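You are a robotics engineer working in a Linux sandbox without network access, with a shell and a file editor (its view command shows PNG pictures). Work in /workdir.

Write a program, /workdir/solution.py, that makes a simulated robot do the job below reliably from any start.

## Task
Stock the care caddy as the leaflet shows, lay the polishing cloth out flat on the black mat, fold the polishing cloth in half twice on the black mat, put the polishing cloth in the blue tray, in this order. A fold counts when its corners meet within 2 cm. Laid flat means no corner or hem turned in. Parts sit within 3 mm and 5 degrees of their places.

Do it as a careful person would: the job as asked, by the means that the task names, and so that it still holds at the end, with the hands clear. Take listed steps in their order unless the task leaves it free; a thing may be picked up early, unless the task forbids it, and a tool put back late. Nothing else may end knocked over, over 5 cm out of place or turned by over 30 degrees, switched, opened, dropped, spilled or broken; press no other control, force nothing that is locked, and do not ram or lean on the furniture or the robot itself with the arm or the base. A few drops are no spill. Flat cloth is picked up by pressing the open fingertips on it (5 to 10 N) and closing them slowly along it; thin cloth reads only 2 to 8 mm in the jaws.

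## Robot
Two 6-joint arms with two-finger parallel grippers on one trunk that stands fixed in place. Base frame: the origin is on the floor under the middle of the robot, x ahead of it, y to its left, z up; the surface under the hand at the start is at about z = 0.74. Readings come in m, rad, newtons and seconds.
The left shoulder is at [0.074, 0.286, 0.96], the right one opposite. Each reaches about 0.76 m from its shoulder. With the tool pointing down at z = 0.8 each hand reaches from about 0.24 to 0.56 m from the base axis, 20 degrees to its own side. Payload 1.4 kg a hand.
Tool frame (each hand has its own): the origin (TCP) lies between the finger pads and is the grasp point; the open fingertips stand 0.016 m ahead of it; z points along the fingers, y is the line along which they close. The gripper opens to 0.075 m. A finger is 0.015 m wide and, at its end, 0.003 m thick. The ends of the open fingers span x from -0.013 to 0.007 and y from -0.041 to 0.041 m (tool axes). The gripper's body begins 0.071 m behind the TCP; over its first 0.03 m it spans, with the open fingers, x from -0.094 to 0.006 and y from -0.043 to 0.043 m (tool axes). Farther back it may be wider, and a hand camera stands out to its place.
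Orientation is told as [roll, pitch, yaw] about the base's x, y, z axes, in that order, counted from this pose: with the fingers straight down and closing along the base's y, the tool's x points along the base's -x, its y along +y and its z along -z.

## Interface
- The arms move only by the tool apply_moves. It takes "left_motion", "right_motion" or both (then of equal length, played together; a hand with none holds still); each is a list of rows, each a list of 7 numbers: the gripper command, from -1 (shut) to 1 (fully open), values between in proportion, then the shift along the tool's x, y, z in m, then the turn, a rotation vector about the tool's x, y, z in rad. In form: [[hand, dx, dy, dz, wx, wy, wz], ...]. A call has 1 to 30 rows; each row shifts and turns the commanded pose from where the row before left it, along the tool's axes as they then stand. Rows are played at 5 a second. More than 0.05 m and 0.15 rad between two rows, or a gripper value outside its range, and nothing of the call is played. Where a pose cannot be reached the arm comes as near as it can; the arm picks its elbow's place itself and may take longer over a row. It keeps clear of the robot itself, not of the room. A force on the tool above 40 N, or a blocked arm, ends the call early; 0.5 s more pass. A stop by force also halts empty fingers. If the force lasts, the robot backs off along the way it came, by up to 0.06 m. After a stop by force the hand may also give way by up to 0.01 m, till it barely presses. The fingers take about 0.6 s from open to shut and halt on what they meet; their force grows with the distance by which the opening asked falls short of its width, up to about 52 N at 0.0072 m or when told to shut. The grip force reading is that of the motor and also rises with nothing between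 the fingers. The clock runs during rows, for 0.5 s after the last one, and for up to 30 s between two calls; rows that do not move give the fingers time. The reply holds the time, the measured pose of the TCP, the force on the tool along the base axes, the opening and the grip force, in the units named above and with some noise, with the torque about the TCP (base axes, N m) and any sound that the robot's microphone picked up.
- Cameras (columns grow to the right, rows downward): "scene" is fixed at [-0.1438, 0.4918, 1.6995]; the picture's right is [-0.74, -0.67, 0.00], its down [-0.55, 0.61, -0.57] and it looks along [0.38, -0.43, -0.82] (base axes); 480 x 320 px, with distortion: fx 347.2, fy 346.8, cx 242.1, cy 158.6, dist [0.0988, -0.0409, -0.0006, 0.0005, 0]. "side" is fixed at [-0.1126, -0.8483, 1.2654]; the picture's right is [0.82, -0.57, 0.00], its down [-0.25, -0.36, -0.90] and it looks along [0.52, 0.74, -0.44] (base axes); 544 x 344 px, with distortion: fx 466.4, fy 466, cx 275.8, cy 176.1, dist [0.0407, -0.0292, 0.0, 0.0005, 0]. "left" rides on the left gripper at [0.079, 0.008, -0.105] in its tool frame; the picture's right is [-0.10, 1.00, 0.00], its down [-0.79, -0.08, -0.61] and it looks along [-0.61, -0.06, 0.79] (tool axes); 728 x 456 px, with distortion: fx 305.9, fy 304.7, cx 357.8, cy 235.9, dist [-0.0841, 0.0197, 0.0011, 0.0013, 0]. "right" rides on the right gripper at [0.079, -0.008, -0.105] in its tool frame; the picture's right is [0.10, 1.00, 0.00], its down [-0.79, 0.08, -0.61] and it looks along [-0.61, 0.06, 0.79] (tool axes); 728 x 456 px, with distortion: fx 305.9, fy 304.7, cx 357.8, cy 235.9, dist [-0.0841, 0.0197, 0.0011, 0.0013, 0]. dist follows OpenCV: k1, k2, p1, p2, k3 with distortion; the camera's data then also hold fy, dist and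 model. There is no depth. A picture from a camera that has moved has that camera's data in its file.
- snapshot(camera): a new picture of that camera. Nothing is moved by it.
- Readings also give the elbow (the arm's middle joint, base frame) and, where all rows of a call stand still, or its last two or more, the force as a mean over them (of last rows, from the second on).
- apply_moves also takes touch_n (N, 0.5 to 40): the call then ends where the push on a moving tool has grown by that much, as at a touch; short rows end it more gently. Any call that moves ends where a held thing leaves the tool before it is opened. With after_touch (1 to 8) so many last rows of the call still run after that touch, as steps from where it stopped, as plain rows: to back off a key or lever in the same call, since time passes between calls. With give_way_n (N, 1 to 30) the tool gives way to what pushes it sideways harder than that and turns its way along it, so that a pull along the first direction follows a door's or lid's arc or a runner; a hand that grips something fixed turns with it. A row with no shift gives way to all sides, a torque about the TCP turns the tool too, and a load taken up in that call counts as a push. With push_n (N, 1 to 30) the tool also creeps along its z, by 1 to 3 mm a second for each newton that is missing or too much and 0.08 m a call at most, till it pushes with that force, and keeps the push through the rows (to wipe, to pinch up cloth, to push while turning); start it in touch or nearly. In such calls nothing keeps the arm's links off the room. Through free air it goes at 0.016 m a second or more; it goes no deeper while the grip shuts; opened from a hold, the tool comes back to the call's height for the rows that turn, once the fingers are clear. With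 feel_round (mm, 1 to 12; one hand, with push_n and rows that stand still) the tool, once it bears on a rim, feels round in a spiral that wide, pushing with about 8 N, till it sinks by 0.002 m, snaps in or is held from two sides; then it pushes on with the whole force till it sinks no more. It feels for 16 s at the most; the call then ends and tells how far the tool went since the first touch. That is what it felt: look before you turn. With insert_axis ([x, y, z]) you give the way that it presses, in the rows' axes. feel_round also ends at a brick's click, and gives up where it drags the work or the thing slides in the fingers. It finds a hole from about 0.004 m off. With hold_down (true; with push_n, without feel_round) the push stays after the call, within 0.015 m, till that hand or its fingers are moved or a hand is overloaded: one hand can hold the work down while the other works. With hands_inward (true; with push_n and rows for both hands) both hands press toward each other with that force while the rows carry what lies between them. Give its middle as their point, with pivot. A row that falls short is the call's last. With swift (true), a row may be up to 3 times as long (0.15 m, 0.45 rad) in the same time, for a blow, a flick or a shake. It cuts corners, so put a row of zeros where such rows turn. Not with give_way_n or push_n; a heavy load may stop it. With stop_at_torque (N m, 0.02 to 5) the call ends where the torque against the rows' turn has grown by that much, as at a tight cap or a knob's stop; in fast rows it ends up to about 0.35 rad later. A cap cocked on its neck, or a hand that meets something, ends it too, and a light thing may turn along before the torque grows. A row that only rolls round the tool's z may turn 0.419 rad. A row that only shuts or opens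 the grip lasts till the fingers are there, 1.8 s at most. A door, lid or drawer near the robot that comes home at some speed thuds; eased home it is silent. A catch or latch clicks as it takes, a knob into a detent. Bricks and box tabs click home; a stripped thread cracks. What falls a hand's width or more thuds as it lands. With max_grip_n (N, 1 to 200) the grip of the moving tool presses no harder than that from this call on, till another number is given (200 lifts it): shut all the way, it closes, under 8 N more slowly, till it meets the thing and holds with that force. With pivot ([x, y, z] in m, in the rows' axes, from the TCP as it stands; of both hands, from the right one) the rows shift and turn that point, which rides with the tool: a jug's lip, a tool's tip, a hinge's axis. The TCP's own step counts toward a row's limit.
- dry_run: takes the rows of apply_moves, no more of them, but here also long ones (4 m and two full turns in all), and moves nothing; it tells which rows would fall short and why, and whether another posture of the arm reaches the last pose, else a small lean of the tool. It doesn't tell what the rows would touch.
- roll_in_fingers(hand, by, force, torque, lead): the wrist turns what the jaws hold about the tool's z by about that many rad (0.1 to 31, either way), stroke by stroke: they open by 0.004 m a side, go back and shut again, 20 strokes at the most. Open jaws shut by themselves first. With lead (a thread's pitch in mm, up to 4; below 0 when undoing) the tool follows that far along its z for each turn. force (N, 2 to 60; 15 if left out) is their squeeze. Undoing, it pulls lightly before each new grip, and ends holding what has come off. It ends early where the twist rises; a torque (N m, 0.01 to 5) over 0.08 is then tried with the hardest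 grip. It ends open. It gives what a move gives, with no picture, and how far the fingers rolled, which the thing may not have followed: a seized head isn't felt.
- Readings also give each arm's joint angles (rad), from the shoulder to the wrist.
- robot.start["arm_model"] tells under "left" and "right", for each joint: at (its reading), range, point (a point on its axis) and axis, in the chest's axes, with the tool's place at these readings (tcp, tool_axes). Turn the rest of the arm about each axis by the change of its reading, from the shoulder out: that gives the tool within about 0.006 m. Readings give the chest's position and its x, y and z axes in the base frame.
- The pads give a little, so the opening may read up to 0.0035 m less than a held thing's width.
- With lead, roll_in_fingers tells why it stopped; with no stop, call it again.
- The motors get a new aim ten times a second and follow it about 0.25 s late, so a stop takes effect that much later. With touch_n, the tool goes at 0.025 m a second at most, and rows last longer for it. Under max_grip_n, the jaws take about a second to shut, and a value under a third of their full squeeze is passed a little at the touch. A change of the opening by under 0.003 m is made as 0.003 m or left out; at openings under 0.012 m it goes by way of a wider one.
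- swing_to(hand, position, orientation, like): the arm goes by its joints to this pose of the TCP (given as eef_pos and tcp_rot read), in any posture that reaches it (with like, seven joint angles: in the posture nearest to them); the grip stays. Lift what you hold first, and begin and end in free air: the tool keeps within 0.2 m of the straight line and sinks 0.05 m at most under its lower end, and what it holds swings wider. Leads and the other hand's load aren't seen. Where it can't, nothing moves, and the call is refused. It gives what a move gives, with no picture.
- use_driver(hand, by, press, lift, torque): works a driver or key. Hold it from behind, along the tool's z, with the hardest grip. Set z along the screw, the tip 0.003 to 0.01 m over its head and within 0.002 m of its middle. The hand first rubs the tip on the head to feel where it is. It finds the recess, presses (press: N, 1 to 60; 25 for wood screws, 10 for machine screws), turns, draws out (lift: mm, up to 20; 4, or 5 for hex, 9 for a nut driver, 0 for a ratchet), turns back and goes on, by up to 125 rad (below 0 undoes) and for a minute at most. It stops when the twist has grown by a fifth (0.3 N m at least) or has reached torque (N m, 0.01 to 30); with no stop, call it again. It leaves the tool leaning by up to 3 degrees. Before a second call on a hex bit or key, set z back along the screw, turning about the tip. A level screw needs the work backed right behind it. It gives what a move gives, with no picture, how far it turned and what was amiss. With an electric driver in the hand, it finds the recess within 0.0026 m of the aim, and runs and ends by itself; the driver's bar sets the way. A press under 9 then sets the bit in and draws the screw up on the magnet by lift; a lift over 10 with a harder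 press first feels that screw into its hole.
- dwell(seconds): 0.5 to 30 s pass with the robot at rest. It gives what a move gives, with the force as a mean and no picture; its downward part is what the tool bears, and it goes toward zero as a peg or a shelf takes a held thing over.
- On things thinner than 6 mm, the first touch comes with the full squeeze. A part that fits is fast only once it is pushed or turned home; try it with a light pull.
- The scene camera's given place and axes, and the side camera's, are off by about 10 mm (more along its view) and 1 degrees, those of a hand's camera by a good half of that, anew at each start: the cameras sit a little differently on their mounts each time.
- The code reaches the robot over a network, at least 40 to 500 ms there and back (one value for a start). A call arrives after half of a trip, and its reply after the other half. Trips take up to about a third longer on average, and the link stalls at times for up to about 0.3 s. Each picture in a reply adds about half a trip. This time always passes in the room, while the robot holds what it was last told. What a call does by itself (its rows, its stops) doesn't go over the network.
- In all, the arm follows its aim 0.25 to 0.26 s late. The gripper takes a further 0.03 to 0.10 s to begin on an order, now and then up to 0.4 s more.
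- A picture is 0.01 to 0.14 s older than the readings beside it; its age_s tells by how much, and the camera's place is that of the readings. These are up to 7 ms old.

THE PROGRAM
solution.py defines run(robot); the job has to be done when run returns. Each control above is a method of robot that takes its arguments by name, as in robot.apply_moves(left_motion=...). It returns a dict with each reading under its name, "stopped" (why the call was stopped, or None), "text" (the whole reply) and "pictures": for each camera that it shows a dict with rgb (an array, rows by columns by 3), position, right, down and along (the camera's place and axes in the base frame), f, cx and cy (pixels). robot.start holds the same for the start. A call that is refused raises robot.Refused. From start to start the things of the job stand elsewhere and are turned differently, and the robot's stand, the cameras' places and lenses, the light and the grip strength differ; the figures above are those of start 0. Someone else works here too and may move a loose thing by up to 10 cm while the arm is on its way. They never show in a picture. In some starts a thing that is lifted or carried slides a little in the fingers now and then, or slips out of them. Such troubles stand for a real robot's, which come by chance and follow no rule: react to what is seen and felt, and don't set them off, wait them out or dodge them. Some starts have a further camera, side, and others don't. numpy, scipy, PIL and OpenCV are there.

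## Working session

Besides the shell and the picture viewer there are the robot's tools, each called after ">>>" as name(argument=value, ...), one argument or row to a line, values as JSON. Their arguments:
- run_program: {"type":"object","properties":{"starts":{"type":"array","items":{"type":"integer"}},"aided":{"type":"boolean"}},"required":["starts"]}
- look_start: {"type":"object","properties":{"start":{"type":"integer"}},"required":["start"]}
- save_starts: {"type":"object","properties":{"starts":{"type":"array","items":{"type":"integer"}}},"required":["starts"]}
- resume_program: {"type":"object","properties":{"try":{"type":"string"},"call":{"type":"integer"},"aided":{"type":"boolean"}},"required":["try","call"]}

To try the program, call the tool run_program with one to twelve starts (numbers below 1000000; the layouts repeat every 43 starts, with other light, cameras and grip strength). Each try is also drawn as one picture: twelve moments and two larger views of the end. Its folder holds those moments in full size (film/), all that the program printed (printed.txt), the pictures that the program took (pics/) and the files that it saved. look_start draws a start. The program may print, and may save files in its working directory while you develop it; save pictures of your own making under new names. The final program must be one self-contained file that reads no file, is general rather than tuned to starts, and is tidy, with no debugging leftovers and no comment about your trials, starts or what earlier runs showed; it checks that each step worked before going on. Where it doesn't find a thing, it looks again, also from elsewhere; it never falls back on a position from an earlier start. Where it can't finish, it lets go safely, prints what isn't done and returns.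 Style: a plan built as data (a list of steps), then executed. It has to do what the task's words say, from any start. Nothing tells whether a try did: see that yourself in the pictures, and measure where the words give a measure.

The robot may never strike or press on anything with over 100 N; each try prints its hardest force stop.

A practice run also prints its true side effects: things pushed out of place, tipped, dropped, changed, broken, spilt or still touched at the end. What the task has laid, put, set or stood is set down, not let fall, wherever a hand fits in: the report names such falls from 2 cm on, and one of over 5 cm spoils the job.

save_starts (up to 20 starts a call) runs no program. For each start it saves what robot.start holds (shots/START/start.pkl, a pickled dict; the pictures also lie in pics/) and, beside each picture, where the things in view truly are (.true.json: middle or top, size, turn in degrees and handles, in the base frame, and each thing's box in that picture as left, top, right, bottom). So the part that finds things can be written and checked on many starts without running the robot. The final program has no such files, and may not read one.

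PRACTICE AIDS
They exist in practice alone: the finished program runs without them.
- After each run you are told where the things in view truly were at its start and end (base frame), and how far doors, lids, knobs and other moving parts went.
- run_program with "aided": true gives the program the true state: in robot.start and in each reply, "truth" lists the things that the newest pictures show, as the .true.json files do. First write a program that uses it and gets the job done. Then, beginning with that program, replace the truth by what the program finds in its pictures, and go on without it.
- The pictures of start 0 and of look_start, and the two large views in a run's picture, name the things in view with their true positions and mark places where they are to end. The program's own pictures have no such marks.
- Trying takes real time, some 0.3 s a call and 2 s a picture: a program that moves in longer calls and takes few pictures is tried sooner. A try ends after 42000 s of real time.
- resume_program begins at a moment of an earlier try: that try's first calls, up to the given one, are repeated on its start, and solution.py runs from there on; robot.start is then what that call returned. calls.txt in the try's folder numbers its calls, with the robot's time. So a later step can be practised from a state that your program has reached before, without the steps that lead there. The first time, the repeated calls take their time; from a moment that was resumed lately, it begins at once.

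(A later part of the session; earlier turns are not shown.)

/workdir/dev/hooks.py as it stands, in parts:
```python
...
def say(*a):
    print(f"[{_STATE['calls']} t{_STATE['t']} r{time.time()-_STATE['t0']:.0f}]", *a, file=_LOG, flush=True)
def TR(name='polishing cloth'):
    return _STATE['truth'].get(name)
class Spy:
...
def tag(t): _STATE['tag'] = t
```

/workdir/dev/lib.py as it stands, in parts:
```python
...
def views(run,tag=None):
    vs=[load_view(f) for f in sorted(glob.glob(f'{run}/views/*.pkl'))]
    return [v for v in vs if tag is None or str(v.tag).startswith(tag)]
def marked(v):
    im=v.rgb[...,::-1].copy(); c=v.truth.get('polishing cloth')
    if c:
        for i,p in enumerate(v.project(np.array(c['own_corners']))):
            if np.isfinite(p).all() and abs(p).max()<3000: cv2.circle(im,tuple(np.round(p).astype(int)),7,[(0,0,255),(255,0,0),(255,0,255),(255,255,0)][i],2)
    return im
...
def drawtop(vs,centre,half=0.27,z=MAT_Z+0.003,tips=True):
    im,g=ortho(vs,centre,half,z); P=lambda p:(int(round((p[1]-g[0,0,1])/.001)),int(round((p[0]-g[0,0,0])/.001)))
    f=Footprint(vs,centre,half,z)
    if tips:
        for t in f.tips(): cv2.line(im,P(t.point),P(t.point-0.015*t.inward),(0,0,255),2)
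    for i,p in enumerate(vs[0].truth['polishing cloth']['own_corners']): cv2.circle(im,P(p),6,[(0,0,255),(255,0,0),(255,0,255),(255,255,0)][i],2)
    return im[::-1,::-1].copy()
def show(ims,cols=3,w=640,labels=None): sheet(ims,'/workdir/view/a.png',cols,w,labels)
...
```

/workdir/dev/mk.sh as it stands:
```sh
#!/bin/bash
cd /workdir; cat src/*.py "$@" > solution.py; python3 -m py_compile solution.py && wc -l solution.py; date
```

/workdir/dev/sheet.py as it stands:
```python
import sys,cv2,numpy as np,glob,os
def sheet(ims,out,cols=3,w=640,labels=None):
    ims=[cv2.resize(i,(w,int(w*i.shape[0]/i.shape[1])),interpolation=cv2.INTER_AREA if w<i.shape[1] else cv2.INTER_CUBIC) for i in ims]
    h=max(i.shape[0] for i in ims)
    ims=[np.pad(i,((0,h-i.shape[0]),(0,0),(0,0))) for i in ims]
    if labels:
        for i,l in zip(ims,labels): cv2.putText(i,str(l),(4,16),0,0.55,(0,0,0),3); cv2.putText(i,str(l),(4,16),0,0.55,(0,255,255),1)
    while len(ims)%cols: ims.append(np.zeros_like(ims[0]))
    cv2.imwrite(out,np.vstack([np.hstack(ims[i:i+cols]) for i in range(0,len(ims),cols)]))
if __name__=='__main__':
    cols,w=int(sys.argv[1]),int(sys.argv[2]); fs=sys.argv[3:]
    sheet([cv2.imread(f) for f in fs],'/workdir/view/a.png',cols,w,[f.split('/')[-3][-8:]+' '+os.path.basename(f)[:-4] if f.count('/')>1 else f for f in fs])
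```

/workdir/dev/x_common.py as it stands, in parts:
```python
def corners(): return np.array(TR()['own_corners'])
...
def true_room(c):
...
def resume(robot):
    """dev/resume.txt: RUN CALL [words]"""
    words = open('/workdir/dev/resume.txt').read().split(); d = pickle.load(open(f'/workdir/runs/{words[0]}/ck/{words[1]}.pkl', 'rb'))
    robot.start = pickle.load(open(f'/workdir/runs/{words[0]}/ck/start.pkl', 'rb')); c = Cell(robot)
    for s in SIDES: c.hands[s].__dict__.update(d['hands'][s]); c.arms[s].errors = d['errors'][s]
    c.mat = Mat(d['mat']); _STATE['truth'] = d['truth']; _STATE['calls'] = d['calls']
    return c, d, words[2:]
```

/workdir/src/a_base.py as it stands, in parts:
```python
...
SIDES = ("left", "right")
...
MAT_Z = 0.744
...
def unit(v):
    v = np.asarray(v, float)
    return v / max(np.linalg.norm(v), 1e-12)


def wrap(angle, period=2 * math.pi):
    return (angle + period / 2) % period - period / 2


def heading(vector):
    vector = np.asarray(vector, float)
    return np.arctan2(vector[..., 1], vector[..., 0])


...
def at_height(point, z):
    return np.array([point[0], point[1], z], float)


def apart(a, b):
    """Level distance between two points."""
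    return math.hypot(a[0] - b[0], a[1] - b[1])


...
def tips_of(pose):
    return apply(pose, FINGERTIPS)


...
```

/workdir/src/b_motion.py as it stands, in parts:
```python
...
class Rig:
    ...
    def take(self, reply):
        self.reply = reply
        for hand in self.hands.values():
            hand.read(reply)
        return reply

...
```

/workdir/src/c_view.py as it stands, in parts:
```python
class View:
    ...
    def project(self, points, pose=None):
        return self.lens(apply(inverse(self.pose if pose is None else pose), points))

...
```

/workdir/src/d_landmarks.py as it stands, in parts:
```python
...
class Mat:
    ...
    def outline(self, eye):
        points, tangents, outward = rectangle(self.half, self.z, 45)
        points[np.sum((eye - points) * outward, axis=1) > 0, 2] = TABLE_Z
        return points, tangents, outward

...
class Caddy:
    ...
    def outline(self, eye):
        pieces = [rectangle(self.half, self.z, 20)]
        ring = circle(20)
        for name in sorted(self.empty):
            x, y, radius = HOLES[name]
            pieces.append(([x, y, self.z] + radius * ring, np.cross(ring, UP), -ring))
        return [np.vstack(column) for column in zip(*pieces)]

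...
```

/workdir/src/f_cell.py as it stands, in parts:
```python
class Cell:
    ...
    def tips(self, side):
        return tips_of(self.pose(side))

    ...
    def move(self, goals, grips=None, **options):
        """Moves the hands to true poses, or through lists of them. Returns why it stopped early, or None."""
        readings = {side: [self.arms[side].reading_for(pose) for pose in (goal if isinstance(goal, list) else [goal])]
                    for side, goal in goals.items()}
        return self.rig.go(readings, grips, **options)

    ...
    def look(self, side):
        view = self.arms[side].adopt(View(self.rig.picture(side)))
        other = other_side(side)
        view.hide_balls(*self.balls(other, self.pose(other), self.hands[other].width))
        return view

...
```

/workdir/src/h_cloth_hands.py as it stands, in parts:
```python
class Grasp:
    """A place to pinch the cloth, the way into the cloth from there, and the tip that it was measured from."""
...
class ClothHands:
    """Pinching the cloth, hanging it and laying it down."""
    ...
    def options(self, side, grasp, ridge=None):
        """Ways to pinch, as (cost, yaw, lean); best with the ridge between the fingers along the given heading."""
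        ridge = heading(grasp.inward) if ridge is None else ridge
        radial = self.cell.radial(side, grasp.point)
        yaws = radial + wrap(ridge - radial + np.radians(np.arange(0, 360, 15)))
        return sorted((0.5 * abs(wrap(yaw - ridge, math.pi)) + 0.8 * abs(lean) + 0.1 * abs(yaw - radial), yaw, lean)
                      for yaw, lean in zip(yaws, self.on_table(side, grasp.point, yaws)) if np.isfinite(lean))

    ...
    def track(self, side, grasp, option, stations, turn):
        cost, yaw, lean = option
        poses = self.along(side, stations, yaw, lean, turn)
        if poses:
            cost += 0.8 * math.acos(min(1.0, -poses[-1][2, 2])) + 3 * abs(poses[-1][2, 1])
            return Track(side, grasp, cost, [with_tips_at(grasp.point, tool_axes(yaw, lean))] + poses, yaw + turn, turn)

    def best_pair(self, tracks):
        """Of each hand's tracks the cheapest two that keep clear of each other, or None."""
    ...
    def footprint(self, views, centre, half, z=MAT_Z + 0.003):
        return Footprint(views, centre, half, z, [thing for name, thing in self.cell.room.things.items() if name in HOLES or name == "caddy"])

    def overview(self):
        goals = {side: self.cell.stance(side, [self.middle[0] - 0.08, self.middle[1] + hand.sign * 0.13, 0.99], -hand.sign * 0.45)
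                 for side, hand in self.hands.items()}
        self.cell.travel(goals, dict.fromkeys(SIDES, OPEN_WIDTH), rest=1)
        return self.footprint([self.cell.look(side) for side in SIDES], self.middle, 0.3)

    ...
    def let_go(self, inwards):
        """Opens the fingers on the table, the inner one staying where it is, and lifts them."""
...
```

```bash
cd /workdir; cat dev/x_cloth4.py; sed -n 28,40p runs/012_start6/calls.txt | cut -c1-300
```

```text
def label(f):
    k = corners(); tips = f.tips()
    for t in tips:
        d = np.linalg.norm((k - t.point)[:, :2], axis=1); t.id = int(np.argmin(d)) if d.min() < 0.017 else None; t.alone = np.sort(d)[1] > 0.025
        say('   tip', t.point[:2], 'ang %.0f blunt %.0f' % (np.degrees(t.angle), np.degrees(t.blunt)), np.array(t.arms), t.id, d.min().round(3), t.alone)
    return tips
def square(f):
    box = cv2.minAreaRect((f.outline[:, :2]*1000).astype(np.float32)); w, h = np.array(box[1])/1000
    pts = np.c_[cv2.boxPoints(box)/1000, np.full(4, f.z)]
    near = np.array([f.outline[np.argmin(np.linalg.norm(f.outline-p, axis=1))] for p in pts])
    miss = np.linalg.norm(near-pts, axis=1)
    say('   box %.3f %.3f fill %.3f' % (w, h, f.area/w/h), miss)
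    return w, h, f.area/w/h, miss, near
def along_outline(f, tip, way, d):
    i = np.argmin(np.linalg.norm(f.outline-tip.point, axis=1)); n = len(f.outline)
    p = f.outline[(i+way*d) % n]; t = unit(f.outline[(i+way*d+8) % n] - f.outline[(i+way*d-8) % n])
    return p, np.cross(UP, t)
def flatten(c, h):
    m = c.mat.place; k = corners(); mid = np.array(TR()['centre'])
    c.travel({'left': c.stance('left', [mid[0]-0.10, mid[1], 0.92]), 'right': c.home('right')}, {s: 0.0 for s in SIDES}); tag('heap')
    f = h.footprint([c.look('left')], mid, 0.2, TABLE_Z + 0.008); tag('pre')
    for t in sorted(label(f), key=lambda t: apart(t.point, m)):
        plan = h.plan_drape(h.grasp(t), 0.38)
        if plan: break
    say('drape', plan[0], plan[1], plan[4]); h.drape(plan)
    for it in range(8):
        f = h.overview(); tips = label(f); w, hh, fill, miss, near = square(f)
        if min(w, hh) > 0.21 and fill > 0.91 and miss.max() < 0.016 and abs(w-hh) < 0.016: say('FLAT', it); return f, near
        if it == 7: return None, None
        pairs = []
        for i, a in enumerate(tips):
            for b in tips[:i]:
                d = apart(a.point, b.point); n = (a.id is not None) + (b.id is not None)
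                good = sum(1 - min(1, abs(t.angle-1.57)/0.7) for t in (a, b))*0.2
                adj = n == 2 and (a.id-b.id) % 2 == 1 and a.alone and b.alone
                if d > 0.13: pairs.append((n*0.5 + 2*adj + 0.5*(n == 2 and a.alone and b.alone) - 0.6*((not a.alone) + (not b.alone)) + 2*d + good, a, b, adj, n))
        plan = None
        for score, a, b, adj, n in sorted(pairs, key=lambda p: -p[0])[:4]:
            if n == 0: continue
            ga, gb = h.grasp(a), h.grasp(b); d = apart(a.point, b.point)
            if n == 2 and not adj and (a.id-b.id) % 2 == 0:
                if a.angle > b.angle: a, b, ga = b, a, gb
                p, inw = along_outline(f, b, 1 if b.arms[1] > b.arms[0] else -1, 50); gb = Grasp(at_height(p + 0.015*inw, MAT_Z), b.inward, b.point)
            plan = h.plan_spread(ga, gb, f.middle, d-0.06 if adj else max(d-0.03, 0.2)); say('  pair', a.id, b.id, adj, round(score, 2), plan and (round(plan[0], 2), plan[3], [np.degrees(t[2:]).round() for t in plan[2].values()]))
            if plan: break
        if plan: h.spread(plan); continue
        for t in sorted(tips, key=lambda t: (t.id is None) + (not t.alone) + 0.1*t.angle):
            plan = h.plan_drape(h.grasp(t), 0.36)
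            if plan: break
        say('  drape', t.id, plan[0], plan[1], plan[4]); h.drape(plan)
def arc(a, b, height):
    return [(at_height(a + s*(b-a), b[2] + up*height), s) for s, up in ((0.1, 0.3), (0.3, 0.8), (0.5, 1.0), (0.7, 0.8), (0.88, 0.35), (0.98, 0.1), (1.0, 0.0))]
def fold1(c, h, f, near, kind):
    order = near[np.argsort(near[:, 0])]; src, dst = order[2:], order[:2]
    src, dst = [dict(zip(SIDES, p[np.argsort(-p[:, 1])])) for p in (src, dst)]
    L = np.mean([apart(src[s], dst[s]) for s in SIDES]); tracks = {}; grasps = {}; inw = {}
    for s, o in zip(SIDES, SIDES[::-1]):
        u = unit(dst[s]-src[s]); e = unit(src[o]-src[s]); du, de = (0.004, 0.02) if kind == 'B' else (0.018, 0.018)
        g = grasps[s] = Grasp(at_height(src[s] + du*u + de*e, MAT_Z), unit(u+e), src[s]); inw[s] = unit(e-u)
        end = at_height(dst[s] - du*u + de*unit(dst[o]-dst[s]), MAT_Z+0.005)
        if kind == 'D': end = end - 0.015*u
        turn = wrap(heading(inw[s]) - heading(g.inward)) if kind == 'A' else 0
        tracks[s] = []
        for cost, yaw, lean in h.options(s, g, heading(e) if kind == 'B' else None):
            poses = h.track(s, arc(g.point, end, 0.42*L), yaw, lean, turn)
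            if poses: tracks[s].append((cost + (2*abs(wrap(yaw-heading(e), math.pi)) if kind == 'B' else 0), [with_tips_at(g.point, tool_axes(yaw, lean))] + poses, yaw, lean))
    best = h.best_pair(tracks); say('fold1', kind, best and [np.degrees(t[2:]).round() for t in best[1].values()])
    h.take(grasps, {s: t[1][0] for s, t in best[1].items()})
    c.move({s: t[1][1:] for s, t in best[1].items()}, speed=0.13); report(c, 'folded'); tag('held'); c.look('left'); c.look('right')
    h.let_go(inw)
def fold2(c, h, f, kind):
    w, hh, fill, miss, near = square(f)
    order = near[np.argsort(near[:, 1])]; R, Lf = order[:2].mean(0), order[2:].mean(0); plans = []
    for a, b in ((R, Lf), (Lf, R)):
        u = unit(b-a); g = Grasp(at_height(a + 0.006*u, MAT_Z), u); end = at_height(b - 0.006*u, MAT_Z+0.008)
        for s in SIDES:
            for cost, yaw, lean in h.options(s, g, heading(u)+math.pi/2)[:3]:
                poses = h.track(s, arc(g.point, end, 0.42*apart(a, b)), yaw, lean, 0)
                if poses: plans.append((cost, s, g, [with_tips_at(g.point, tool_axes(yaw, lean))] + poses, u))
    cost, s, g, poses, u = min(plans, key=lambda p: p[0]); o = SIDES[1-SIDES.index(s)]; say('fold2', s, u, cost)
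    c.travel({o: c.home(o)}); h.take({s: g}, {s: poses[0]}); c.move({s: poses[1:]}, speed=0.13); report(c, 'folded'); tag('held'); c.look(s); h.let_go({s: -u})
def run(robot):
    robot = Spy(robot); c = Cell(robot); tag('survey')
    c.survey(); say('mat', c.mat.place, TR('black mat')['top']); true_room(c)
    n = int(os.getcwd().split('start')[-1]); h = ClothHands(c)
    h.SHAKE = n % 2 == 1; h.RELEASE_Z = (0.001, 0.009)[n//2 % 2]; h.WIDTH, h.DEPTH = [(0.045, 0.026), (0.035, 0.02), (0.05, 0.018)][n % 3]
    say('variant', h.SHAKE, h.RELEASE_Z, h.WIDTH, h.DEPTH)
    try:
        f, near = flatten(c, h)
        if f:
            fold1(c, h, f, near, 'ABD'[n//4 % 3]); f = h.overview(); fold2(c, h, f, 'B'); h.overview()
    except Exception: say(traceback.format_exc())
28 50.6 s snapshot
29 50.8 s snapshot
30 54.1 s apply_moves
31 55.5 s apply_moves
32 56.6 s apply_moves
33 58.2 s apply_moves
34 58.3 s snapshot
35 58.5 s snapshot
36 60.3 s apply_moves
37 68.4 s apply_moves
38 69.9 s apply_moves
39 73.5 s apply_moves
40 74.3 s apply_moves
```

```bash
cd /workdir; cat > dev/x_fold1.py <<'E'

def square(f):
    box = cv2.minAreaRect((f.outline[:, :2]*1000).astype(np.float32)); w, h = np.array(box[1])/1000
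    pts = np.c_[cv2.boxPoints(box)/1000, np.full(4, f.z)]
    near = np.array([f.outline[np.argmin(np.linalg.norm(f.outline-p, axis=1))] for p in pts])
    miss = np.linalg.norm(near-pts, axis=1)
    say('   box %.3f %.3f fill %.3f' % (w, h, f.area/w/h), miss)
    return w, h, f.area/w/h, miss, near
def arc(a, b, height):
    return [(at_height(a + s*(b-a), b[2] + up*height), s) for s, up in ((0.1, 0.3), (0.3, 0.8), (0.5, 1.0), (0.7, 0.8), (0.88, 0.4), (0.98, 0.12), (1.0, 0.0))]
def rel(c, t):
    k = corners()
    for s in SIDES:
        d = k - c.tips(s); i = np.argsort(np.linalg.norm(d, axis=1))[:2]
        say('  ', t, s, 'w', c.hands[s].width, 'corner-tips', i, (d[i]*1000).round(0).tolist())
def meet(t):
    k = corners(); D = np.linalg.norm(k[:, None, :2]-k[None, :, :2], axis=2)
    say('MEET', t, {f'{i}{j}': int(D[i, j]*1000) for i in range(4) for j in range(i) if D[i, j] < 0.09}, TR()['lies_open'], {a: b for a, b in TR().items() if a not in ('own_corners', 'box', 'name')})
def fold1(c, h, near, kind, way):
    order = near[np.argsort(way*near[:, 0])]; src, dst = order[:2], order[2:]
    src, dst = [dict(zip(SIDES, p[np.argsort(-p[:, 1])])) for p in (src, dst)]
    L = np.mean([apart(src[s], dst[s]) for s in SIDES]); tracks = {}; inw = {}
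    du, de, ridge = dict(A=(0.018, 0.018, 'b'), D=(0.018, 0.018, 'b'), E1=(0.005, 0.027, 'u'), E2=(0.005, 0.048, 'u'), E3=(0.004, 0.012, 'u'), B=(0.025, 0.008, 'e'), B2=(0.010, 0.012, 'e'))[kind]
    for s, o in zip(SIDES, SIDES[::-1]):
        u = unit(dst[s]-src[s]); e = unit(src[o]-src[s]); rd = heading(dict(b=u+e, u=u, e=e)[ridge])
        g = Grasp(at_height(src[s] + du*u + de*e, MAT_Z), unit(u+e), src[s]); inw[s] = unit(e-u) if kind == 'A' else e if ridge == 'u' else np.zeros(3)
        end = at_height(dst[s] - (du if kind == 'A' else 0.004)*u + de*unit(dst[o]-dst[s]), MAT_Z+0.005)
        turn = wrap(heading(inw[s]) - heading(g.inward)) if kind == 'A' else 0
        tracks[s] = [h.track(s, g, (cost + 2*abs(wrap(yaw-rd, math.pi)), yaw, lean), arc(g.point, end, 0.42*L), turn) for cost, yaw, lean in h.options(s, g, rd)]
    best = h.best_pair(tracks); say('fold1', kind, [(round(t.cost, 2), round(math.degrees(t.yaw))) for t in best])
    if not h.take(best): return
    rel(c, 'pinched'); tag('x pinched'); [c.look(s) for s in SIDES]; rel(c, 'pinched')
    c.move({t.side: t.poses[1:4] for t in best}, speed=0.13); tag('x top'); [c.look(s) for s in SIDES]; rel(c, 'top')
    c.move({t.side: t.poses[4:] for t in best}, speed=0.13); tag('x held'); [c.look(s) for s in SIDES]; rel(c, 'held'); meet('held')
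    h.let_go(inw); tag('x free'); [c.look(s) for s in SIDES]; meet('free')
def run(robot):
    robot = Spy(robot); c, d, words = resume(robot); true_room(c); h = ClothHands(c)
    n = int(os.path.basename(os.getcwd())[:3]) - int(words[0]); kind = words[1:][n]; say('variant', kind)
    try:
        f = h.footprint([c.look(s) for s in SIDES], h.middle, 0.3)
        fold1(c, h, square(f)[4], kind, 1 if c.mat.place[0] < 0.42 else -1); f = h.overview(); square(f); meet('end')
    except Exception: say(traceback.format_exc())
E
for s in 31 11 1 6 8 9; do grep -E "mat|FLAT|box" runs/012_start$s/log.txt | sed -n '1p;$p' ; grep box runs/012_start$s/log.txt | tail -1; done; echo "012_start31 67 13 A E1 E2 E3 B B2 D" > dev/resume.txt; dev/mk.sh dev/hooks.py dev/x_common.py dev/x_fold1.py; ls runs/012_start31/ck
```

```text
[12 t13.2 r29] mat [ 0.498  0.074 -0.014] [0.503, 0.08, 0.744]
[67 t126.8 r641] FLAT 2
[67 t126.8 r641]    box 0.290 0.293 fill 0.928 [0.016 0.006 0.009 0.018]
[12 t12.3 r26] mat [0.407 0.08  0.008] [0.403, 0.08, 0.744]
[61 t107.4 r536] FLAT 2
[61 t107.4 r536]    box 0.287 0.288 fill 0.935 [0.017 0.004 0.016 0.013]
[12 t12.4 r28] mat [ 0.459 -0.023 -0.011] [0.453, -0.02, 0.744]
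[78 t156.6 r765] FLAT 3
[78 t156.6 r765]    box 0.285 0.291 fill 0.922 [0.014 0.005 0.012 0.003]
[12 t12.3 r27] mat [ 0.386 -0.063  0.012] [0.403, -0.07, 0.744]
[77 t129.7 r593] FLAT 3
[77 t129.7 r593]    box 0.287 0.289 fill 0.944 [0.013 0.003 0.011 0.006]
[12 t11.8 r25] mat [ 0.454 -0.073 -0.01 ] [0.453, -0.07, 0.744]
[81 t142.0 r681] FLAT 3
[81 t142.0 r681]    box 0.289 0.286 fill 0.958 [0.005 0.005 0.008 0.002]
[12 t15.3 r32] mat [ 0.4   -0.119  0.003] [0.403, -0.12, 0.744]
[113 t216.8 r1038] FLAT 5
[113 t216.8 r1038]    box 0.284 0.291 fill 0.959 [0.002 0.017 0.004 0.018]
1484 solution.py
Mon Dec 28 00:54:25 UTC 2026
29.pkl
51.pkl
67.pkl
start.pkl
```

```bash
cd /workdir; echo "012_start8 81 13 A E1 E2 E3 B B2 D" > dev/resume.txt; ls runs/012_start8/ck
```

```text
29.pkl
46.pkl
63.pkl
81.pkl
start.pkl
```

>>> resume_program(
  try="runs/012_start8",
  call=81,
  aided=true,
)

```text
start 8: the program ran to its end; ended at 165 s after 23 calls; force stops 0; side effects: none; picture: runs/013_start8/film.png
truly, at the start (base frame, m): floor oil bottle middle [0.314, -0.403, 0.79], turned -117.0 degrees; beeswax jar middle [0.422, -0.539, 0.76], turned 117.0 degrees; felt buffer middle [0.393, -0.356, 0.764], turned 5.0 degrees; light stain pot middle [0.314, -0.329, 0.763], turned 89.0 degrees; dark stain pot middle [0.355, -0.461, 0.763], turned -173.0 degrees; polishing cloth middle [0.61, 0.236, 0.764], its own corners [[0.577, 0.231, 0.741], [0.613, 0.154, 0.741], [0.541, 0.197, 0.779], [0.698, 0.308, 0.741]], 18% lying open; black mat top [0.453, -0.07, 0.744], turned -90.0 degrees; tray top [0.41, 0.253, 0.744], turned -87.0 degrees; care caddy middle [0.523, -0.395, 0.753], turned -90.0 degrees; blue tray middle [0.41, 0.253, 0.75], turned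 -87.0 degrees
truly, at the end (base frame, m): floor oil bottle middle [0.314, -0.403, 0.79], turned -117.0 degrees; beeswax jar middle [0.422, -0.539, 0.76], turned 117.0 degrees; felt buffer middle [0.393, -0.356, 0.764], turned 5.0 degrees; light stain pot middle [0.314, -0.329, 0.763], turned 89.0 degrees; dark stain pot middle [0.355, -0.461, 0.763], turned -173.0 degrees; polishing cloth middle [0.334, -0.063, 0.75], its own corners [[0.294, -0.201, 0.754], [0.309, 0.057, 0.747], [0.327, 0.086, 0.75], [0.274, -0.187, 0.745]], 38% lying open; black mat top [0.453, -0.07, 0.744], turned -90.0 degrees; tray top [0.41, 0.253, 0.744], turned -87.0 degrees; blue tray middle [0.41, 0.253, 0.75], turned -87.0 degrees; care caddy middle [0.523, -0.395, 0.753], turned -90.0 degrees
```

```bash
cd /workdir; cat > dev/xs.py <<'E'
"""xs.py RUN... : close views tagged x..., and the last overview"""
from lib import *
ims=[];labs=[]; W=int(os.environ.get('W',330))
for r in sys.argv[1:]:
    run=glob.glob(f'runs/{r}_start*')[0] if '_' not in r else f'runs/{r}'
    for v in views(run,os.environ.get('T','x')):
        p=v.project(tips_of(v.tool)); im=marked(v); y0=int(np.clip(p[1]-170,0,v.height-300)); x0=int(p[0]-170)
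        ims.append(im[y0:y0+300,x0:x0+340][::-1,::-1].copy()); labs.append(f'{r} {v.tag} {v.side[0]}')
    vs=views(run,'over')
    for a,b in zip(vs[::2],vs[1::2]): ims.append(drawtop([a,b],a.mat,0.22,tips=False)); labs.append(r)
show(ims,int(os.environ.get('C',5)),W,labs)
E
cut -c1-260 runs/013_start8/log.txt; ./py dev/xs.py 013
```

```text
[81 t0 r654] variant A
[83 t0 r658]    box 0.289 0.287 fill 0.957 [0.005 0.006 0.008 0.002]
[83 t0 r658] fold1 A [(np.float64(2.64), -4), (np.float64(0.43), 41)]
[89 t154.1 r695] pinch -> ['left', 'right'] L [0.556 0.034 0.779] 0.0021 R [ 0.537 -0.201  0.784] 0.0028 K [[0.539,-0.201,0.796],[0.559,0.052,0.774],[0.325,0.084,0.75],[0.301,-0.195,0.753]] 0.83
[89 t154.1 r695]    pinched left w 0.0021 corner-tips [1 0] [[3.0, 18.0, -5.0], [-17.0, -235.0, 17.0]]
[89 t154.1 r695]    pinched right w 0.0028 corner-tips [0 3] [[2.0, -0.0, 12.0], [-236.0, 6.0, -31.0]]
[91 t154.1 r698]    pinched left w 0.0021 corner-tips [1 0] [[3.0, 19.0, -3.0], [-17.0, -235.0, 17.0]]
[91 t154.1 r698]    pinched right w 0.0028 corner-tips [0 3] [[2.0, -0.0, 12.0], [-235.0, 7.0, -31.0]]
[94 t157.2 r723]    top left w 0.0021 corner-tips [1 2] [[-7.0, 14.0, 2.0], [-113.0, 46.0, -122.0]]
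[94 t157.2 r723]    top right w 0.0025 corner-tips [0 3] [[-1.0, -8.0, 10.0], [-124.0, 4.0, -112.0]]
[97 t159.9 r745]    held left w 0.0021 corner-tips [1 2] [[-14.0, 7.0, 2.0], [7.0, 41.0, -6.0]]
[97 t159.9 r745]    held right w 0.0025 corner-tips [0 3] [[-13.0, -10.0, 10.0], [-18.0, -9.0, -10.0]]
[97 t159.9 r745] MEET held {'21': 39, '30': 5} 0.37 {'centre': [0.343, -0.065, 0.75], 'corners': [[0.375, -0.207, 0.759], [0.412, 0.076, 0.747], [0.298, 0.066, 0.754], [0.293, -0.195, 0.754]], 'top_z': 0.772, 'lies_open': 0.37}
[99 t162.8 r764] let_go -> None L [0.317 0.079 0.812] 0.0446 R [ 0.302 -0.203  0.814] 0.0451 K [[0.294,-0.201,0.754],[0.309,0.057,0.747],[0.327,0.086,0.75],[0.274,-0.187,0.745]] 0.38
[101 t162.8 r766] MEET free {'21': 34, '30': 24} 0.38 {'centre': [0.334, -0.063, 0.75], 'corners': [[0.358, -0.207, 0.759], [0.411, 0.073, 0.745], [0.29, 0.071, 0.759], [0.282, -0.197, 0.754]], 'top_z': 0.774, 'lies_open': 0.38}
[104 t165.1 r771] OVER area 0.0306 L [0.375 0.063 0.989] 0.0745 R [ 0.373 -0.211  0.992] 0.075 K [[0.294,-0.201,0.754],[0.309,0.057,0.747],[0.327,0.086,0.75],[0.274,-0.187,0.745]] 0.38
[104 t165.1 r771]    box 0.293 0.126 fill 0.826 [0.01  0.038 0.008 0.005]
[104 t165.1 r771] MEET end {'21': 34, '30': 24} 0.38 {'centre': [0.334, -0.063, 0.75], 'corners': [[0.358, -0.207, 0.759], [0.411, 0.073, 0.745], [0.29, 0.071, 0.759], [0.282, -0.197, 0.754]], 'top_z': 0.774, 'lies_open': 0.38}
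```

View /workdir/view/a.png

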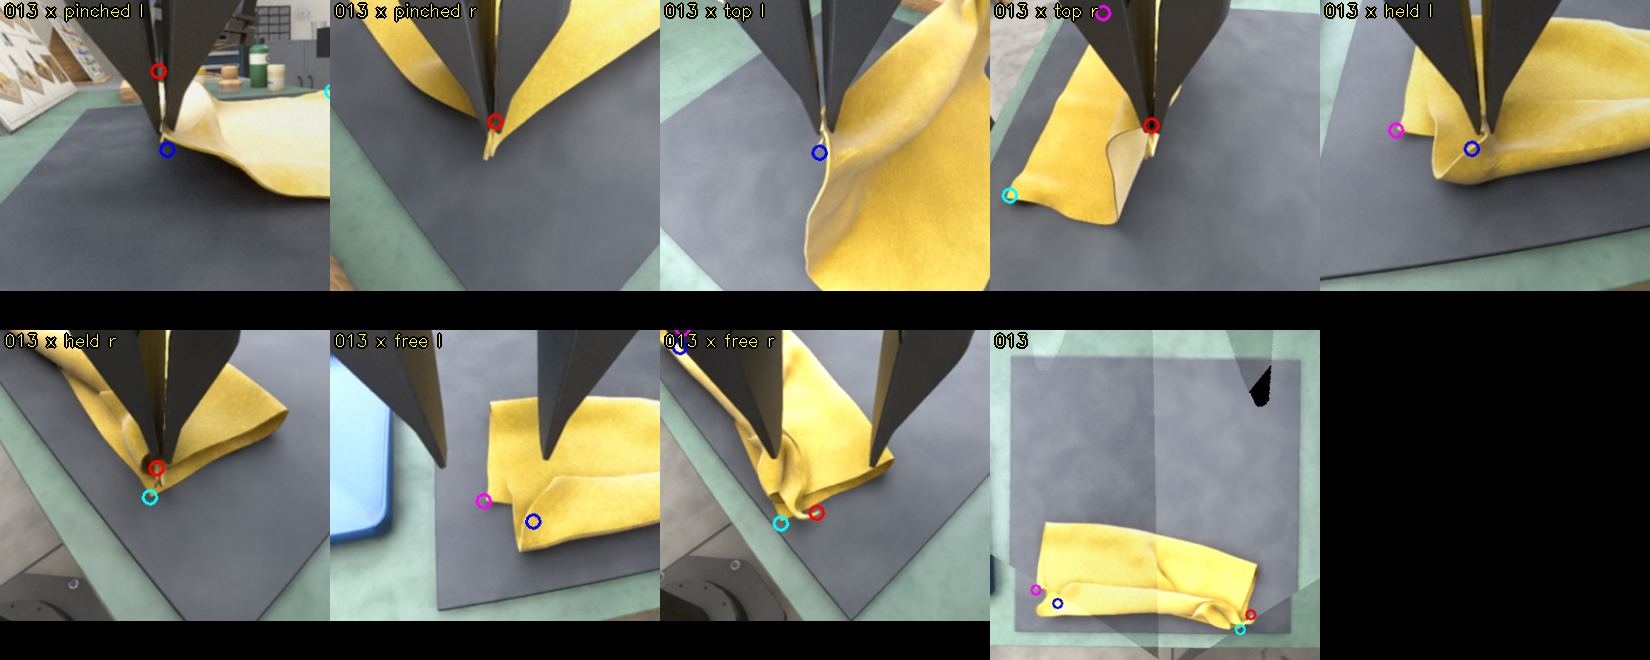

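>>> resume_program(
  try="runs/012_start8",
  call=81,
  aided=true,
)

```text
start 8: the program ran to its end; ended at 169 s after 28 calls; force stops 0; side effects: none; picture: runs/014_start8/film.png
truly, at the start (base frame, m): floor oil bottle middle [0.314, -0.403, 0.79], turned -117.0 degrees; beeswax jar middle [0.422, -0.539, 0.76], turned 117.0 degrees; felt buffer middle [0.393, -0.356, 0.764], turned 5.0 degrees; light stain pot middle [0.314, -0.329, 0.763], turned 89.0 degrees; dark stain pot middle [0.355, -0.461, 0.763], turned -173.0 degrees; polishing cloth middle [0.61, 0.236, 0.764], its own corners [[0.577, 0.231, 0.741], [0.613, 0.154, 0.741], [0.541, 0.197, 0.779], [0.698, 0.308, 0.741]], 18% lying open; black mat top [0.453, -0.07, 0.744], turned -90.0 degrees; tray top [0.41, 0.253, 0.744], turned -87.0 degrees; care caddy middle [0.523, -0.395, 0.753], turned -90.0 degrees; blue tray middle [0.41, 0.253, 0.75], turned -87.0 degrees
truly, at the end (base frame, m): floor oil bottle middle [0.314, -0.403, 0.79], turned -117.0 degrees; beeswax jar middle [0.422, -0.539, 0.76], turned 117.0 degrees; felt buffer middle [0.393, -0.356, 0.764], turned 5.0 degrees; light stain pot middle [0.314, -0.329, 0.763], turned 89.0 degrees; dark stain pot middle [0.355, -0.461, 0.763], turned -173.0 degrees; polishing cloth middle [0.33, -0.076, 0.747], its own corners [[0.26, -0.203, 0.764], [0.32, 0.056, 0.759], [0.298, 0.072, 0.748], [0.282, -0.215, 0.745]], 48% lying open; black mat top [0.453, -0.07, 0.744], turned -90.0 degrees; tray top [0.41, 0.253, 0.744], turned -87.0 degrees; blue tray middle [0.41, 0.253, 0.75], turned -87.0 degrees; care caddy middle [0.523, -0.395, 0.753], turned -90.0 degrees
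```

>>> resume_program(
  try="runs/012_start8",
  call=81,
  aided=true,
)

```text
start 8: the program ran to its end; ended at 170 s after 28 calls; force stops 0; side effects: none; picture: runs/015_start8/film.png
truly, at the start (base frame, m): floor oil bottle middle [0.314, -0.403, 0.79], turned -117.0 degrees; beeswax jar middle [0.422, -0.539, 0.76], turned 117.0 degrees; felt buffer middle [0.393, -0.356, 0.764], turned 5.0 degrees; light stain pot middle [0.314, -0.329, 0.763], turned 89.0 degrees; dark stain pot middle [0.355, -0.461, 0.763], turned -173.0 degrees; polishing cloth middle [0.61, 0.236, 0.764], its own corners [[0.577, 0.231, 0.741], [0.613, 0.154, 0.741], [0.541, 0.197, 0.779], [0.698, 0.308, 0.741]], 18% lying open; black mat top [0.453, -0.07, 0.744], turned -90.0 degrees; tray top [0.41, 0.253, 0.744], turned -87.0 degrees; care caddy middle [0.523, -0.395, 0.753], turned -90.0 degrees; blue tray middle [0.41, 0.253, 0.75], turned -87.0 degrees
truly, at the end (base frame, m): floor oil bottle middle [0.314, -0.403, 0.79], turned -117.0 degrees; beeswax jar middle [0.422, -0.539, 0.76], turned 117.0 degrees; felt buffer middle [0.393, -0.356, 0.764], turned 5.0 degrees; light stain pot middle [0.314, -0.329, 0.763], turned 89.0 degrees; dark stain pot middle [0.355, -0.461, 0.763], turned -173.0 degrees; polishing cloth middle [0.326, -0.071, 0.748], its own corners [[0.284, -0.212, 0.761], [0.302, 0.008, 0.748], [0.302, 0.075, 0.749], [0.282, -0.208, 0.745]], 46% lying open; black mat top [0.453, -0.07, 0.744], turned -90.0 degrees; tray top [0.41, 0.253, 0.744], turned -87.0 degrees; blue tray middle [0.41, 0.253, 0.75], turned -87.0 degrees; care caddy middle [0.523, -0.395, 0.753], turned -90.0 degrees
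```

>>> resume_program(
  try="runs/012_start8",
  call=81,
  aided=true,
)

```text
start 8: the program ran to its end; ended at 170 s after 28 calls; force stops 0; side effects: none; picture: runs/016_start8/film.png
truly, at the start (base frame, m): floor oil bottle middle [0.314, -0.403, 0.79], turned -117.0 degrees; beeswax jar middle [0.422, -0.539, 0.76], turned 117.0 degrees; felt buffer middle [0.393, -0.356, 0.764], turned 5.0 degrees; light stain pot middle [0.314, -0.329, 0.763], turned 89.0 degrees; dark stain pot middle [0.355, -0.461, 0.763], turned -173.0 degrees; polishing cloth middle [0.61, 0.236, 0.764], its own corners [[0.577, 0.231, 0.741], [0.613, 0.154, 0.741], [0.541, 0.197, 0.779], [0.698, 0.308, 0.741]], 18% lying open; black mat top [0.453, -0.07, 0.744], turned -90.0 degrees; tray top [0.41, 0.253, 0.744], turned -87.0 degrees; care caddy middle [0.523, -0.395, 0.753], turned -90.0 degrees; blue tray middle [0.41, 0.253, 0.75], turned -87.0 degrees
truly, at the end (base frame, m): floor oil bottle middle [0.314, -0.403, 0.79], turned -117.0 degrees; beeswax jar middle [0.422, -0.539, 0.76], turned 117.0 degrees; felt buffer middle [0.393, -0.356, 0.764], turned 5.0 degrees; light stain pot middle [0.314, -0.329, 0.763], turned 89.0 degrees; dark stain pot middle [0.355, -0.461, 0.763], turned -173.0 degrees; polishing cloth middle [0.331, -0.073, 0.747], its own corners [[0.271, -0.206, 0.77], [0.309, 0.071, 0.757], [0.291, 0.069, 0.747], [0.273, -0.21, 0.745]], 47% lying open; black mat top [0.453, -0.07, 0.744], turned -90.0 degrees; tray top [0.41, 0.253, 0.744], turned -87.0 degrees; blue tray middle [0.41, 0.253, 0.75], turned -87.0 degrees; care caddy middle [0.523, -0.395, 0.753], turned -90.0 degrees
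```

>>> resume_program(
  try="runs/012_start8",
  call=81,
  aided=true,
)

```text
start 8: the program ran to its end; ended at 165 s after 23 calls; force stops 0; side effects: none; picture: runs/017_start8/film.png
truly, at the start (base frame, m): floor oil bottle middle [0.314, -0.403, 0.79], turned -117.0 degrees; beeswax jar middle [0.422, -0.539, 0.76], turned 117.0 degrees; felt buffer middle [0.393, -0.356, 0.764], turned 5.0 degrees; light stain pot middle [0.314, -0.329, 0.763], turned 89.0 degrees; dark stain pot middle [0.355, -0.461, 0.763], turned -173.0 degrees; polishing cloth middle [0.61, 0.236, 0.764], its own corners [[0.577, 0.231, 0.741], [0.613, 0.154, 0.741], [0.541, 0.197, 0.779], [0.698, 0.308, 0.741]], 18% lying open; black mat top [0.453, -0.07, 0.744], turned -90.0 degrees; tray top [0.41, 0.253, 0.744], turned -87.0 degrees; care caddy middle [0.523, -0.395, 0.753], turned -90.0 degrees; blue tray middle [0.41, 0.253, 0.75], turned -87.0 degrees
truly, at the end (base frame, m): floor oil bottle middle [0.314, -0.403, 0.79], turned -117.0 degrees; beeswax jar middle [0.422, -0.539, 0.76], turned 117.0 degrees; felt buffer middle [0.393, -0.356, 0.764], turned 5.0 degrees; light stain pot middle [0.314, -0.329, 0.763], turned 89.0 degrees; dark stain pot middle [0.355, -0.461, 0.763], turned -173.0 degrees; polishing cloth middle [0.353, -0.063, 0.747], its own corners [[0.296, -0.202, 0.761], [0.325, 0.069, 0.756], [0.321, 0.082, 0.747], [0.305, -0.196, 0.745]], 49% lying open; black mat top [0.453, -0.07, 0.744], turned -90.0 degrees; tray top [0.41, 0.253, 0.744], turned -87.0 degrees; blue tray middle [0.41, 0.253, 0.75], turned -87.0 degrees; care caddy middle [0.523, -0.395, 0.753], turned -90.0 degrees
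```

>>> resume_program(
  try="runs/012_start8",
  call=81,
  aided=true,
)

```text
start 8: the program ran to its end; ended at 175 s after 23 calls; force stops 0; side effects: none; picture: runs/018_start8/film.png
truly, at the start (base frame, m): floor oil bottle middle [0.314, -0.403, 0.79], turned -117.0 degrees; beeswax jar middle [0.422, -0.539, 0.76], turned 117.0 degrees; felt buffer middle [0.393, -0.356, 0.764], turned 5.0 degrees; light stain pot middle [0.314, -0.329, 0.763], turned 89.0 degrees; dark stain pot middle [0.355, -0.461, 0.763], turned -173.0 degrees; polishing cloth middle [0.61, 0.236, 0.764], its own corners [[0.577, 0.231, 0.741], [0.613, 0.154, 0.741], [0.541, 0.197, 0.779], [0.698, 0.308, 0.741]], 18% lying open; black mat top [0.453, -0.07, 0.744], turned -90.0 degrees; tray top [0.41, 0.253, 0.744], turned -87.0 degrees; care caddy middle [0.523, -0.395, 0.753], turned -90.0 degrees; blue tray middle [0.41, 0.253, 0.75], turned -87.0 degrees
truly, at the end (base frame, m): floor oil bottle middle [0.314, -0.403, 0.79], turned -117.0 degrees; beeswax jar middle [0.422, -0.539, 0.76], turned 117.0 degrees; felt buffer middle [0.393, -0.356, 0.764], turned 5.0 degrees; light stain pot middle [0.314, -0.329, 0.763], turned 89.0 degrees; dark stain pot middle [0.355, -0.461, 0.763], turned -173.0 degrees; polishing cloth middle [0.344, -0.063, 0.747], its own corners [[0.286, -0.201, 0.762], [0.32, 0.06, 0.768], [0.302, 0.078, 0.745], [0.307, -0.204, 0.747]], 47% lying open; black mat top [0.453, -0.07, 0.744], turned -90.0 degrees; tray top [0.41, 0.253, 0.744], turned -87.0 degrees; blue tray middle [0.41, 0.253, 0.75], turned -87.0 degrees; care caddy middle [0.523, -0.395, 0.753], turned -90.0 degrees
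```

```bash
cd /workdir; for r in 014 015 016 017 018; do grep -E "variant|fold1|pinch ->|MEET (held|end)|note|Error|top |held " runs/${r}_start8/log.txt | sed -E "s/\{'centre.*//; s/K \[.*\]\]//" | cut -c1-200; done; C=9 W=215 ./py dev/xs.py 014 015 016 017 018
```

```text
[81 t0 r1] variant E1
[83 t0 r4] fold1 E1 [(np.float64(0.38), -5), (np.float64(0.14), -3)]
[89 t151.9 r35] pinch -> ['right'] L [0.567 0.028 0.779] 0.0 R [ 0.552 -0.199  0.779] 0.0016  0.87
[94 t158.2 r65] pinch -> ['left'] L [0.553 0.023 0.774] 0.0016 R [ 0.554 -0.202  0.781] 0.0016  0.87
[99 t160.7 r84]    top left w 0.0016 corner-tips [1 2] [[16.0, -2.0, 4.0], [-135.0, 31.0, -115.0]]
[99 t160.7 r84]    top right w 0.0016 corner-tips [0 3] [[-11.0, 4.0, 16.0], [-134.0, -22.0, -114.0]]
[102 t163.5 r104]    held left w 0.0016 corner-tips [1 2] [[17.0, 1.0, 5.0], [-5.0, 23.0, -5.0]]
[102 t163.5 r104]    held right w 0.0016 corner-tips [0 3] [[-13.0, -0.0, 18.0], [-5.0, -33.0, -5.0]]
[102 t163.5 r104] MEET held {'21': 31, '30': 33} 0.46 
[109 t169.0 r132] MEET end {'21': 27, '30': 25} 0.48 
[81 t0 r1] variant E2
[83 t0 r5] fold1 E2 [(np.float64(0.49), -5), (np.float64(0.14), -3)]
[89 t152.1 r48] pinch -> ['right'] L [0.567 0.017 0.78 ] 0.0 R [ 0.556 -0.188  0.783] 0.0016  0.93
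[94 t158.5 r89] pinch -> ['left'] L [ 0.567 -0.017  0.78 ] 0.0016 R [ 0.557 -0.182  0.783] 0.0016  0.86
[99 t161.3 r113]    top left w 0.0016 corner-tips [1 0] [[-19.0, -9.0, -28.0], [-7.0, -182.0, -23.0]]
[99 t161.3 r113]    top right w 0.0016 corner-tips [0 1] [[1.0, -12.0, -24.0], [-11.0, 161.0, -29.0]]
[102 t164.0 r136]    held left w 0.0016 corner-tips [1 2] [[-10.0, -7.0, -9.0], [-2.0, 62.0, -7.0]]
[102 t164.0 r136]    held right w 0.0016 corner-tips [0 3] [[6.0, -10.0, 9.0], [-10.0, -50.0, -3.0]]
[102 t164.0 r136] MEET held {'21': 69, '30': 43} 0.44 
[109 t169.5 r165] MEET end {'21': 67, '30': 4} 0.46 
[81 t0 r1] variant E3
[83 t0 r5] fold1 E3 [(np.float64(0.37), -5), (np.float64(0.13), -3)]
[89 t152.2 r38] pinch -> ['right'] L [0.569 0.05  0.782] 0.0 R [ 0.554 -0.219  0.783] 0.0016  0.95
[94 t158.7 r92] pinch -> ['left'] L [0.57  0.016 0.781] 0.0016 R [ 0.555 -0.217  0.785] 0.0016  0.92
[99 t161.4 r113]    top left w 0.0016 corner-tips [1 2] [[1.0, 0.0, 18.0], [-141.0, 27.0, -116.0]]
[99 t161.4 r113]    top right w 0.0016 corner-tips [0 3] [[-8.0, 5.0, 19.0], [-139.0, -8.0, -114.0]]
[102 t164.2 r135]    held left w 0.0016 corner-tips [1 2] [[2.0, 3.0, 19.0], [-12.0, 21.0, -5.0]]
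[102 t164.2 r135]    held right w 0.0016 corner-tips [0 3] [[-9.0, 2.0, 20.0], [-14.0, -18.0, -7.0]]
[102 t164.2 r135] MEET held {'21': 22, '30': 20} 0.46 
[109 t169.8 r164] MEET end {'21': 18, '30': 4} 0.47 
[81 t0 r1] variant B
[83 t0 r4] fold1 B [(np.float64(0.56), -93), (np.float64(0.13), 87)]
[89 t152.9 r52] pinch -> ['left', 'right'] L [0.55  0.051 0.779] 0.0023 R [ 0.524 -0.222  0.784] 0.0018  0.87
[94 t155.7 r77]    top left w 0.0023 corner-tips [1 2] [[0.0, 4.0, -7.0], [-117.0, 22.0, -117.0]]
[94 t155.7 r77]    top right w 0.0018 corner-tips [0 3] [[11.0, -0.0, -13.0], [-115.0, 15.0, -113.0]]
[97 t158.4 r100]    held left w 0.0023 corner-tips [1 2] [[3.0, 7.0, -7.0], [12.0, 14.0, -13.0]]
[97 t158.4 r100]    held right w 0.0021 corner-tips [3 0] [[9.0, 7.0, -7.0], [12.0, -4.0, -6.0]]
[97 t158.4 r100] MEET held {'21': 11, '30': 11} 0.46 
[104 t165.1 r132] MEET end {'21': 13, '30': 10} 0.49 
[81 t0 r1] variant B2
[83 t0 r5] fold1 B2 [(np.float64(0.67), -93), (np.float64(0.13), 87)]
[89 t157.8 r97] pinch -> ['left', 'right'] L [0.565 0.044 0.78 ] 0.0016 R [ 0.537 -0.22   0.782] 0.0069  0.89
[94 t160.5 r121]    top left w 0.0016 corner-tips [1 2] [[-0.0, -8.0, 3.0], [-125.0, 24.0, -117.0]]
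[94 t160.5 r121]    top right w 0.0069 corner-tips [0 3] [[0.0, 5.0, 7.0], [-116.0, 8.0, -113.0]]
[97 t163.3 r143]    held left w 0.0016 corner-tips [1 2] [[1.0, -5.0, 4.0], [-7.0, 21.0, -10.0]]
[97 t163.3 r143]    held right w 0.0069 corner-tips [0 3] [[0.0, 3.0, 10.0], [14.0, -4.0, -5.0]]
[97 t163.3 r143] MEET held {'21': 27, '30': 15} 0.46 
[104 t174.5 r220] MEET end {'21': 25, '30': 21} 0.47 
```

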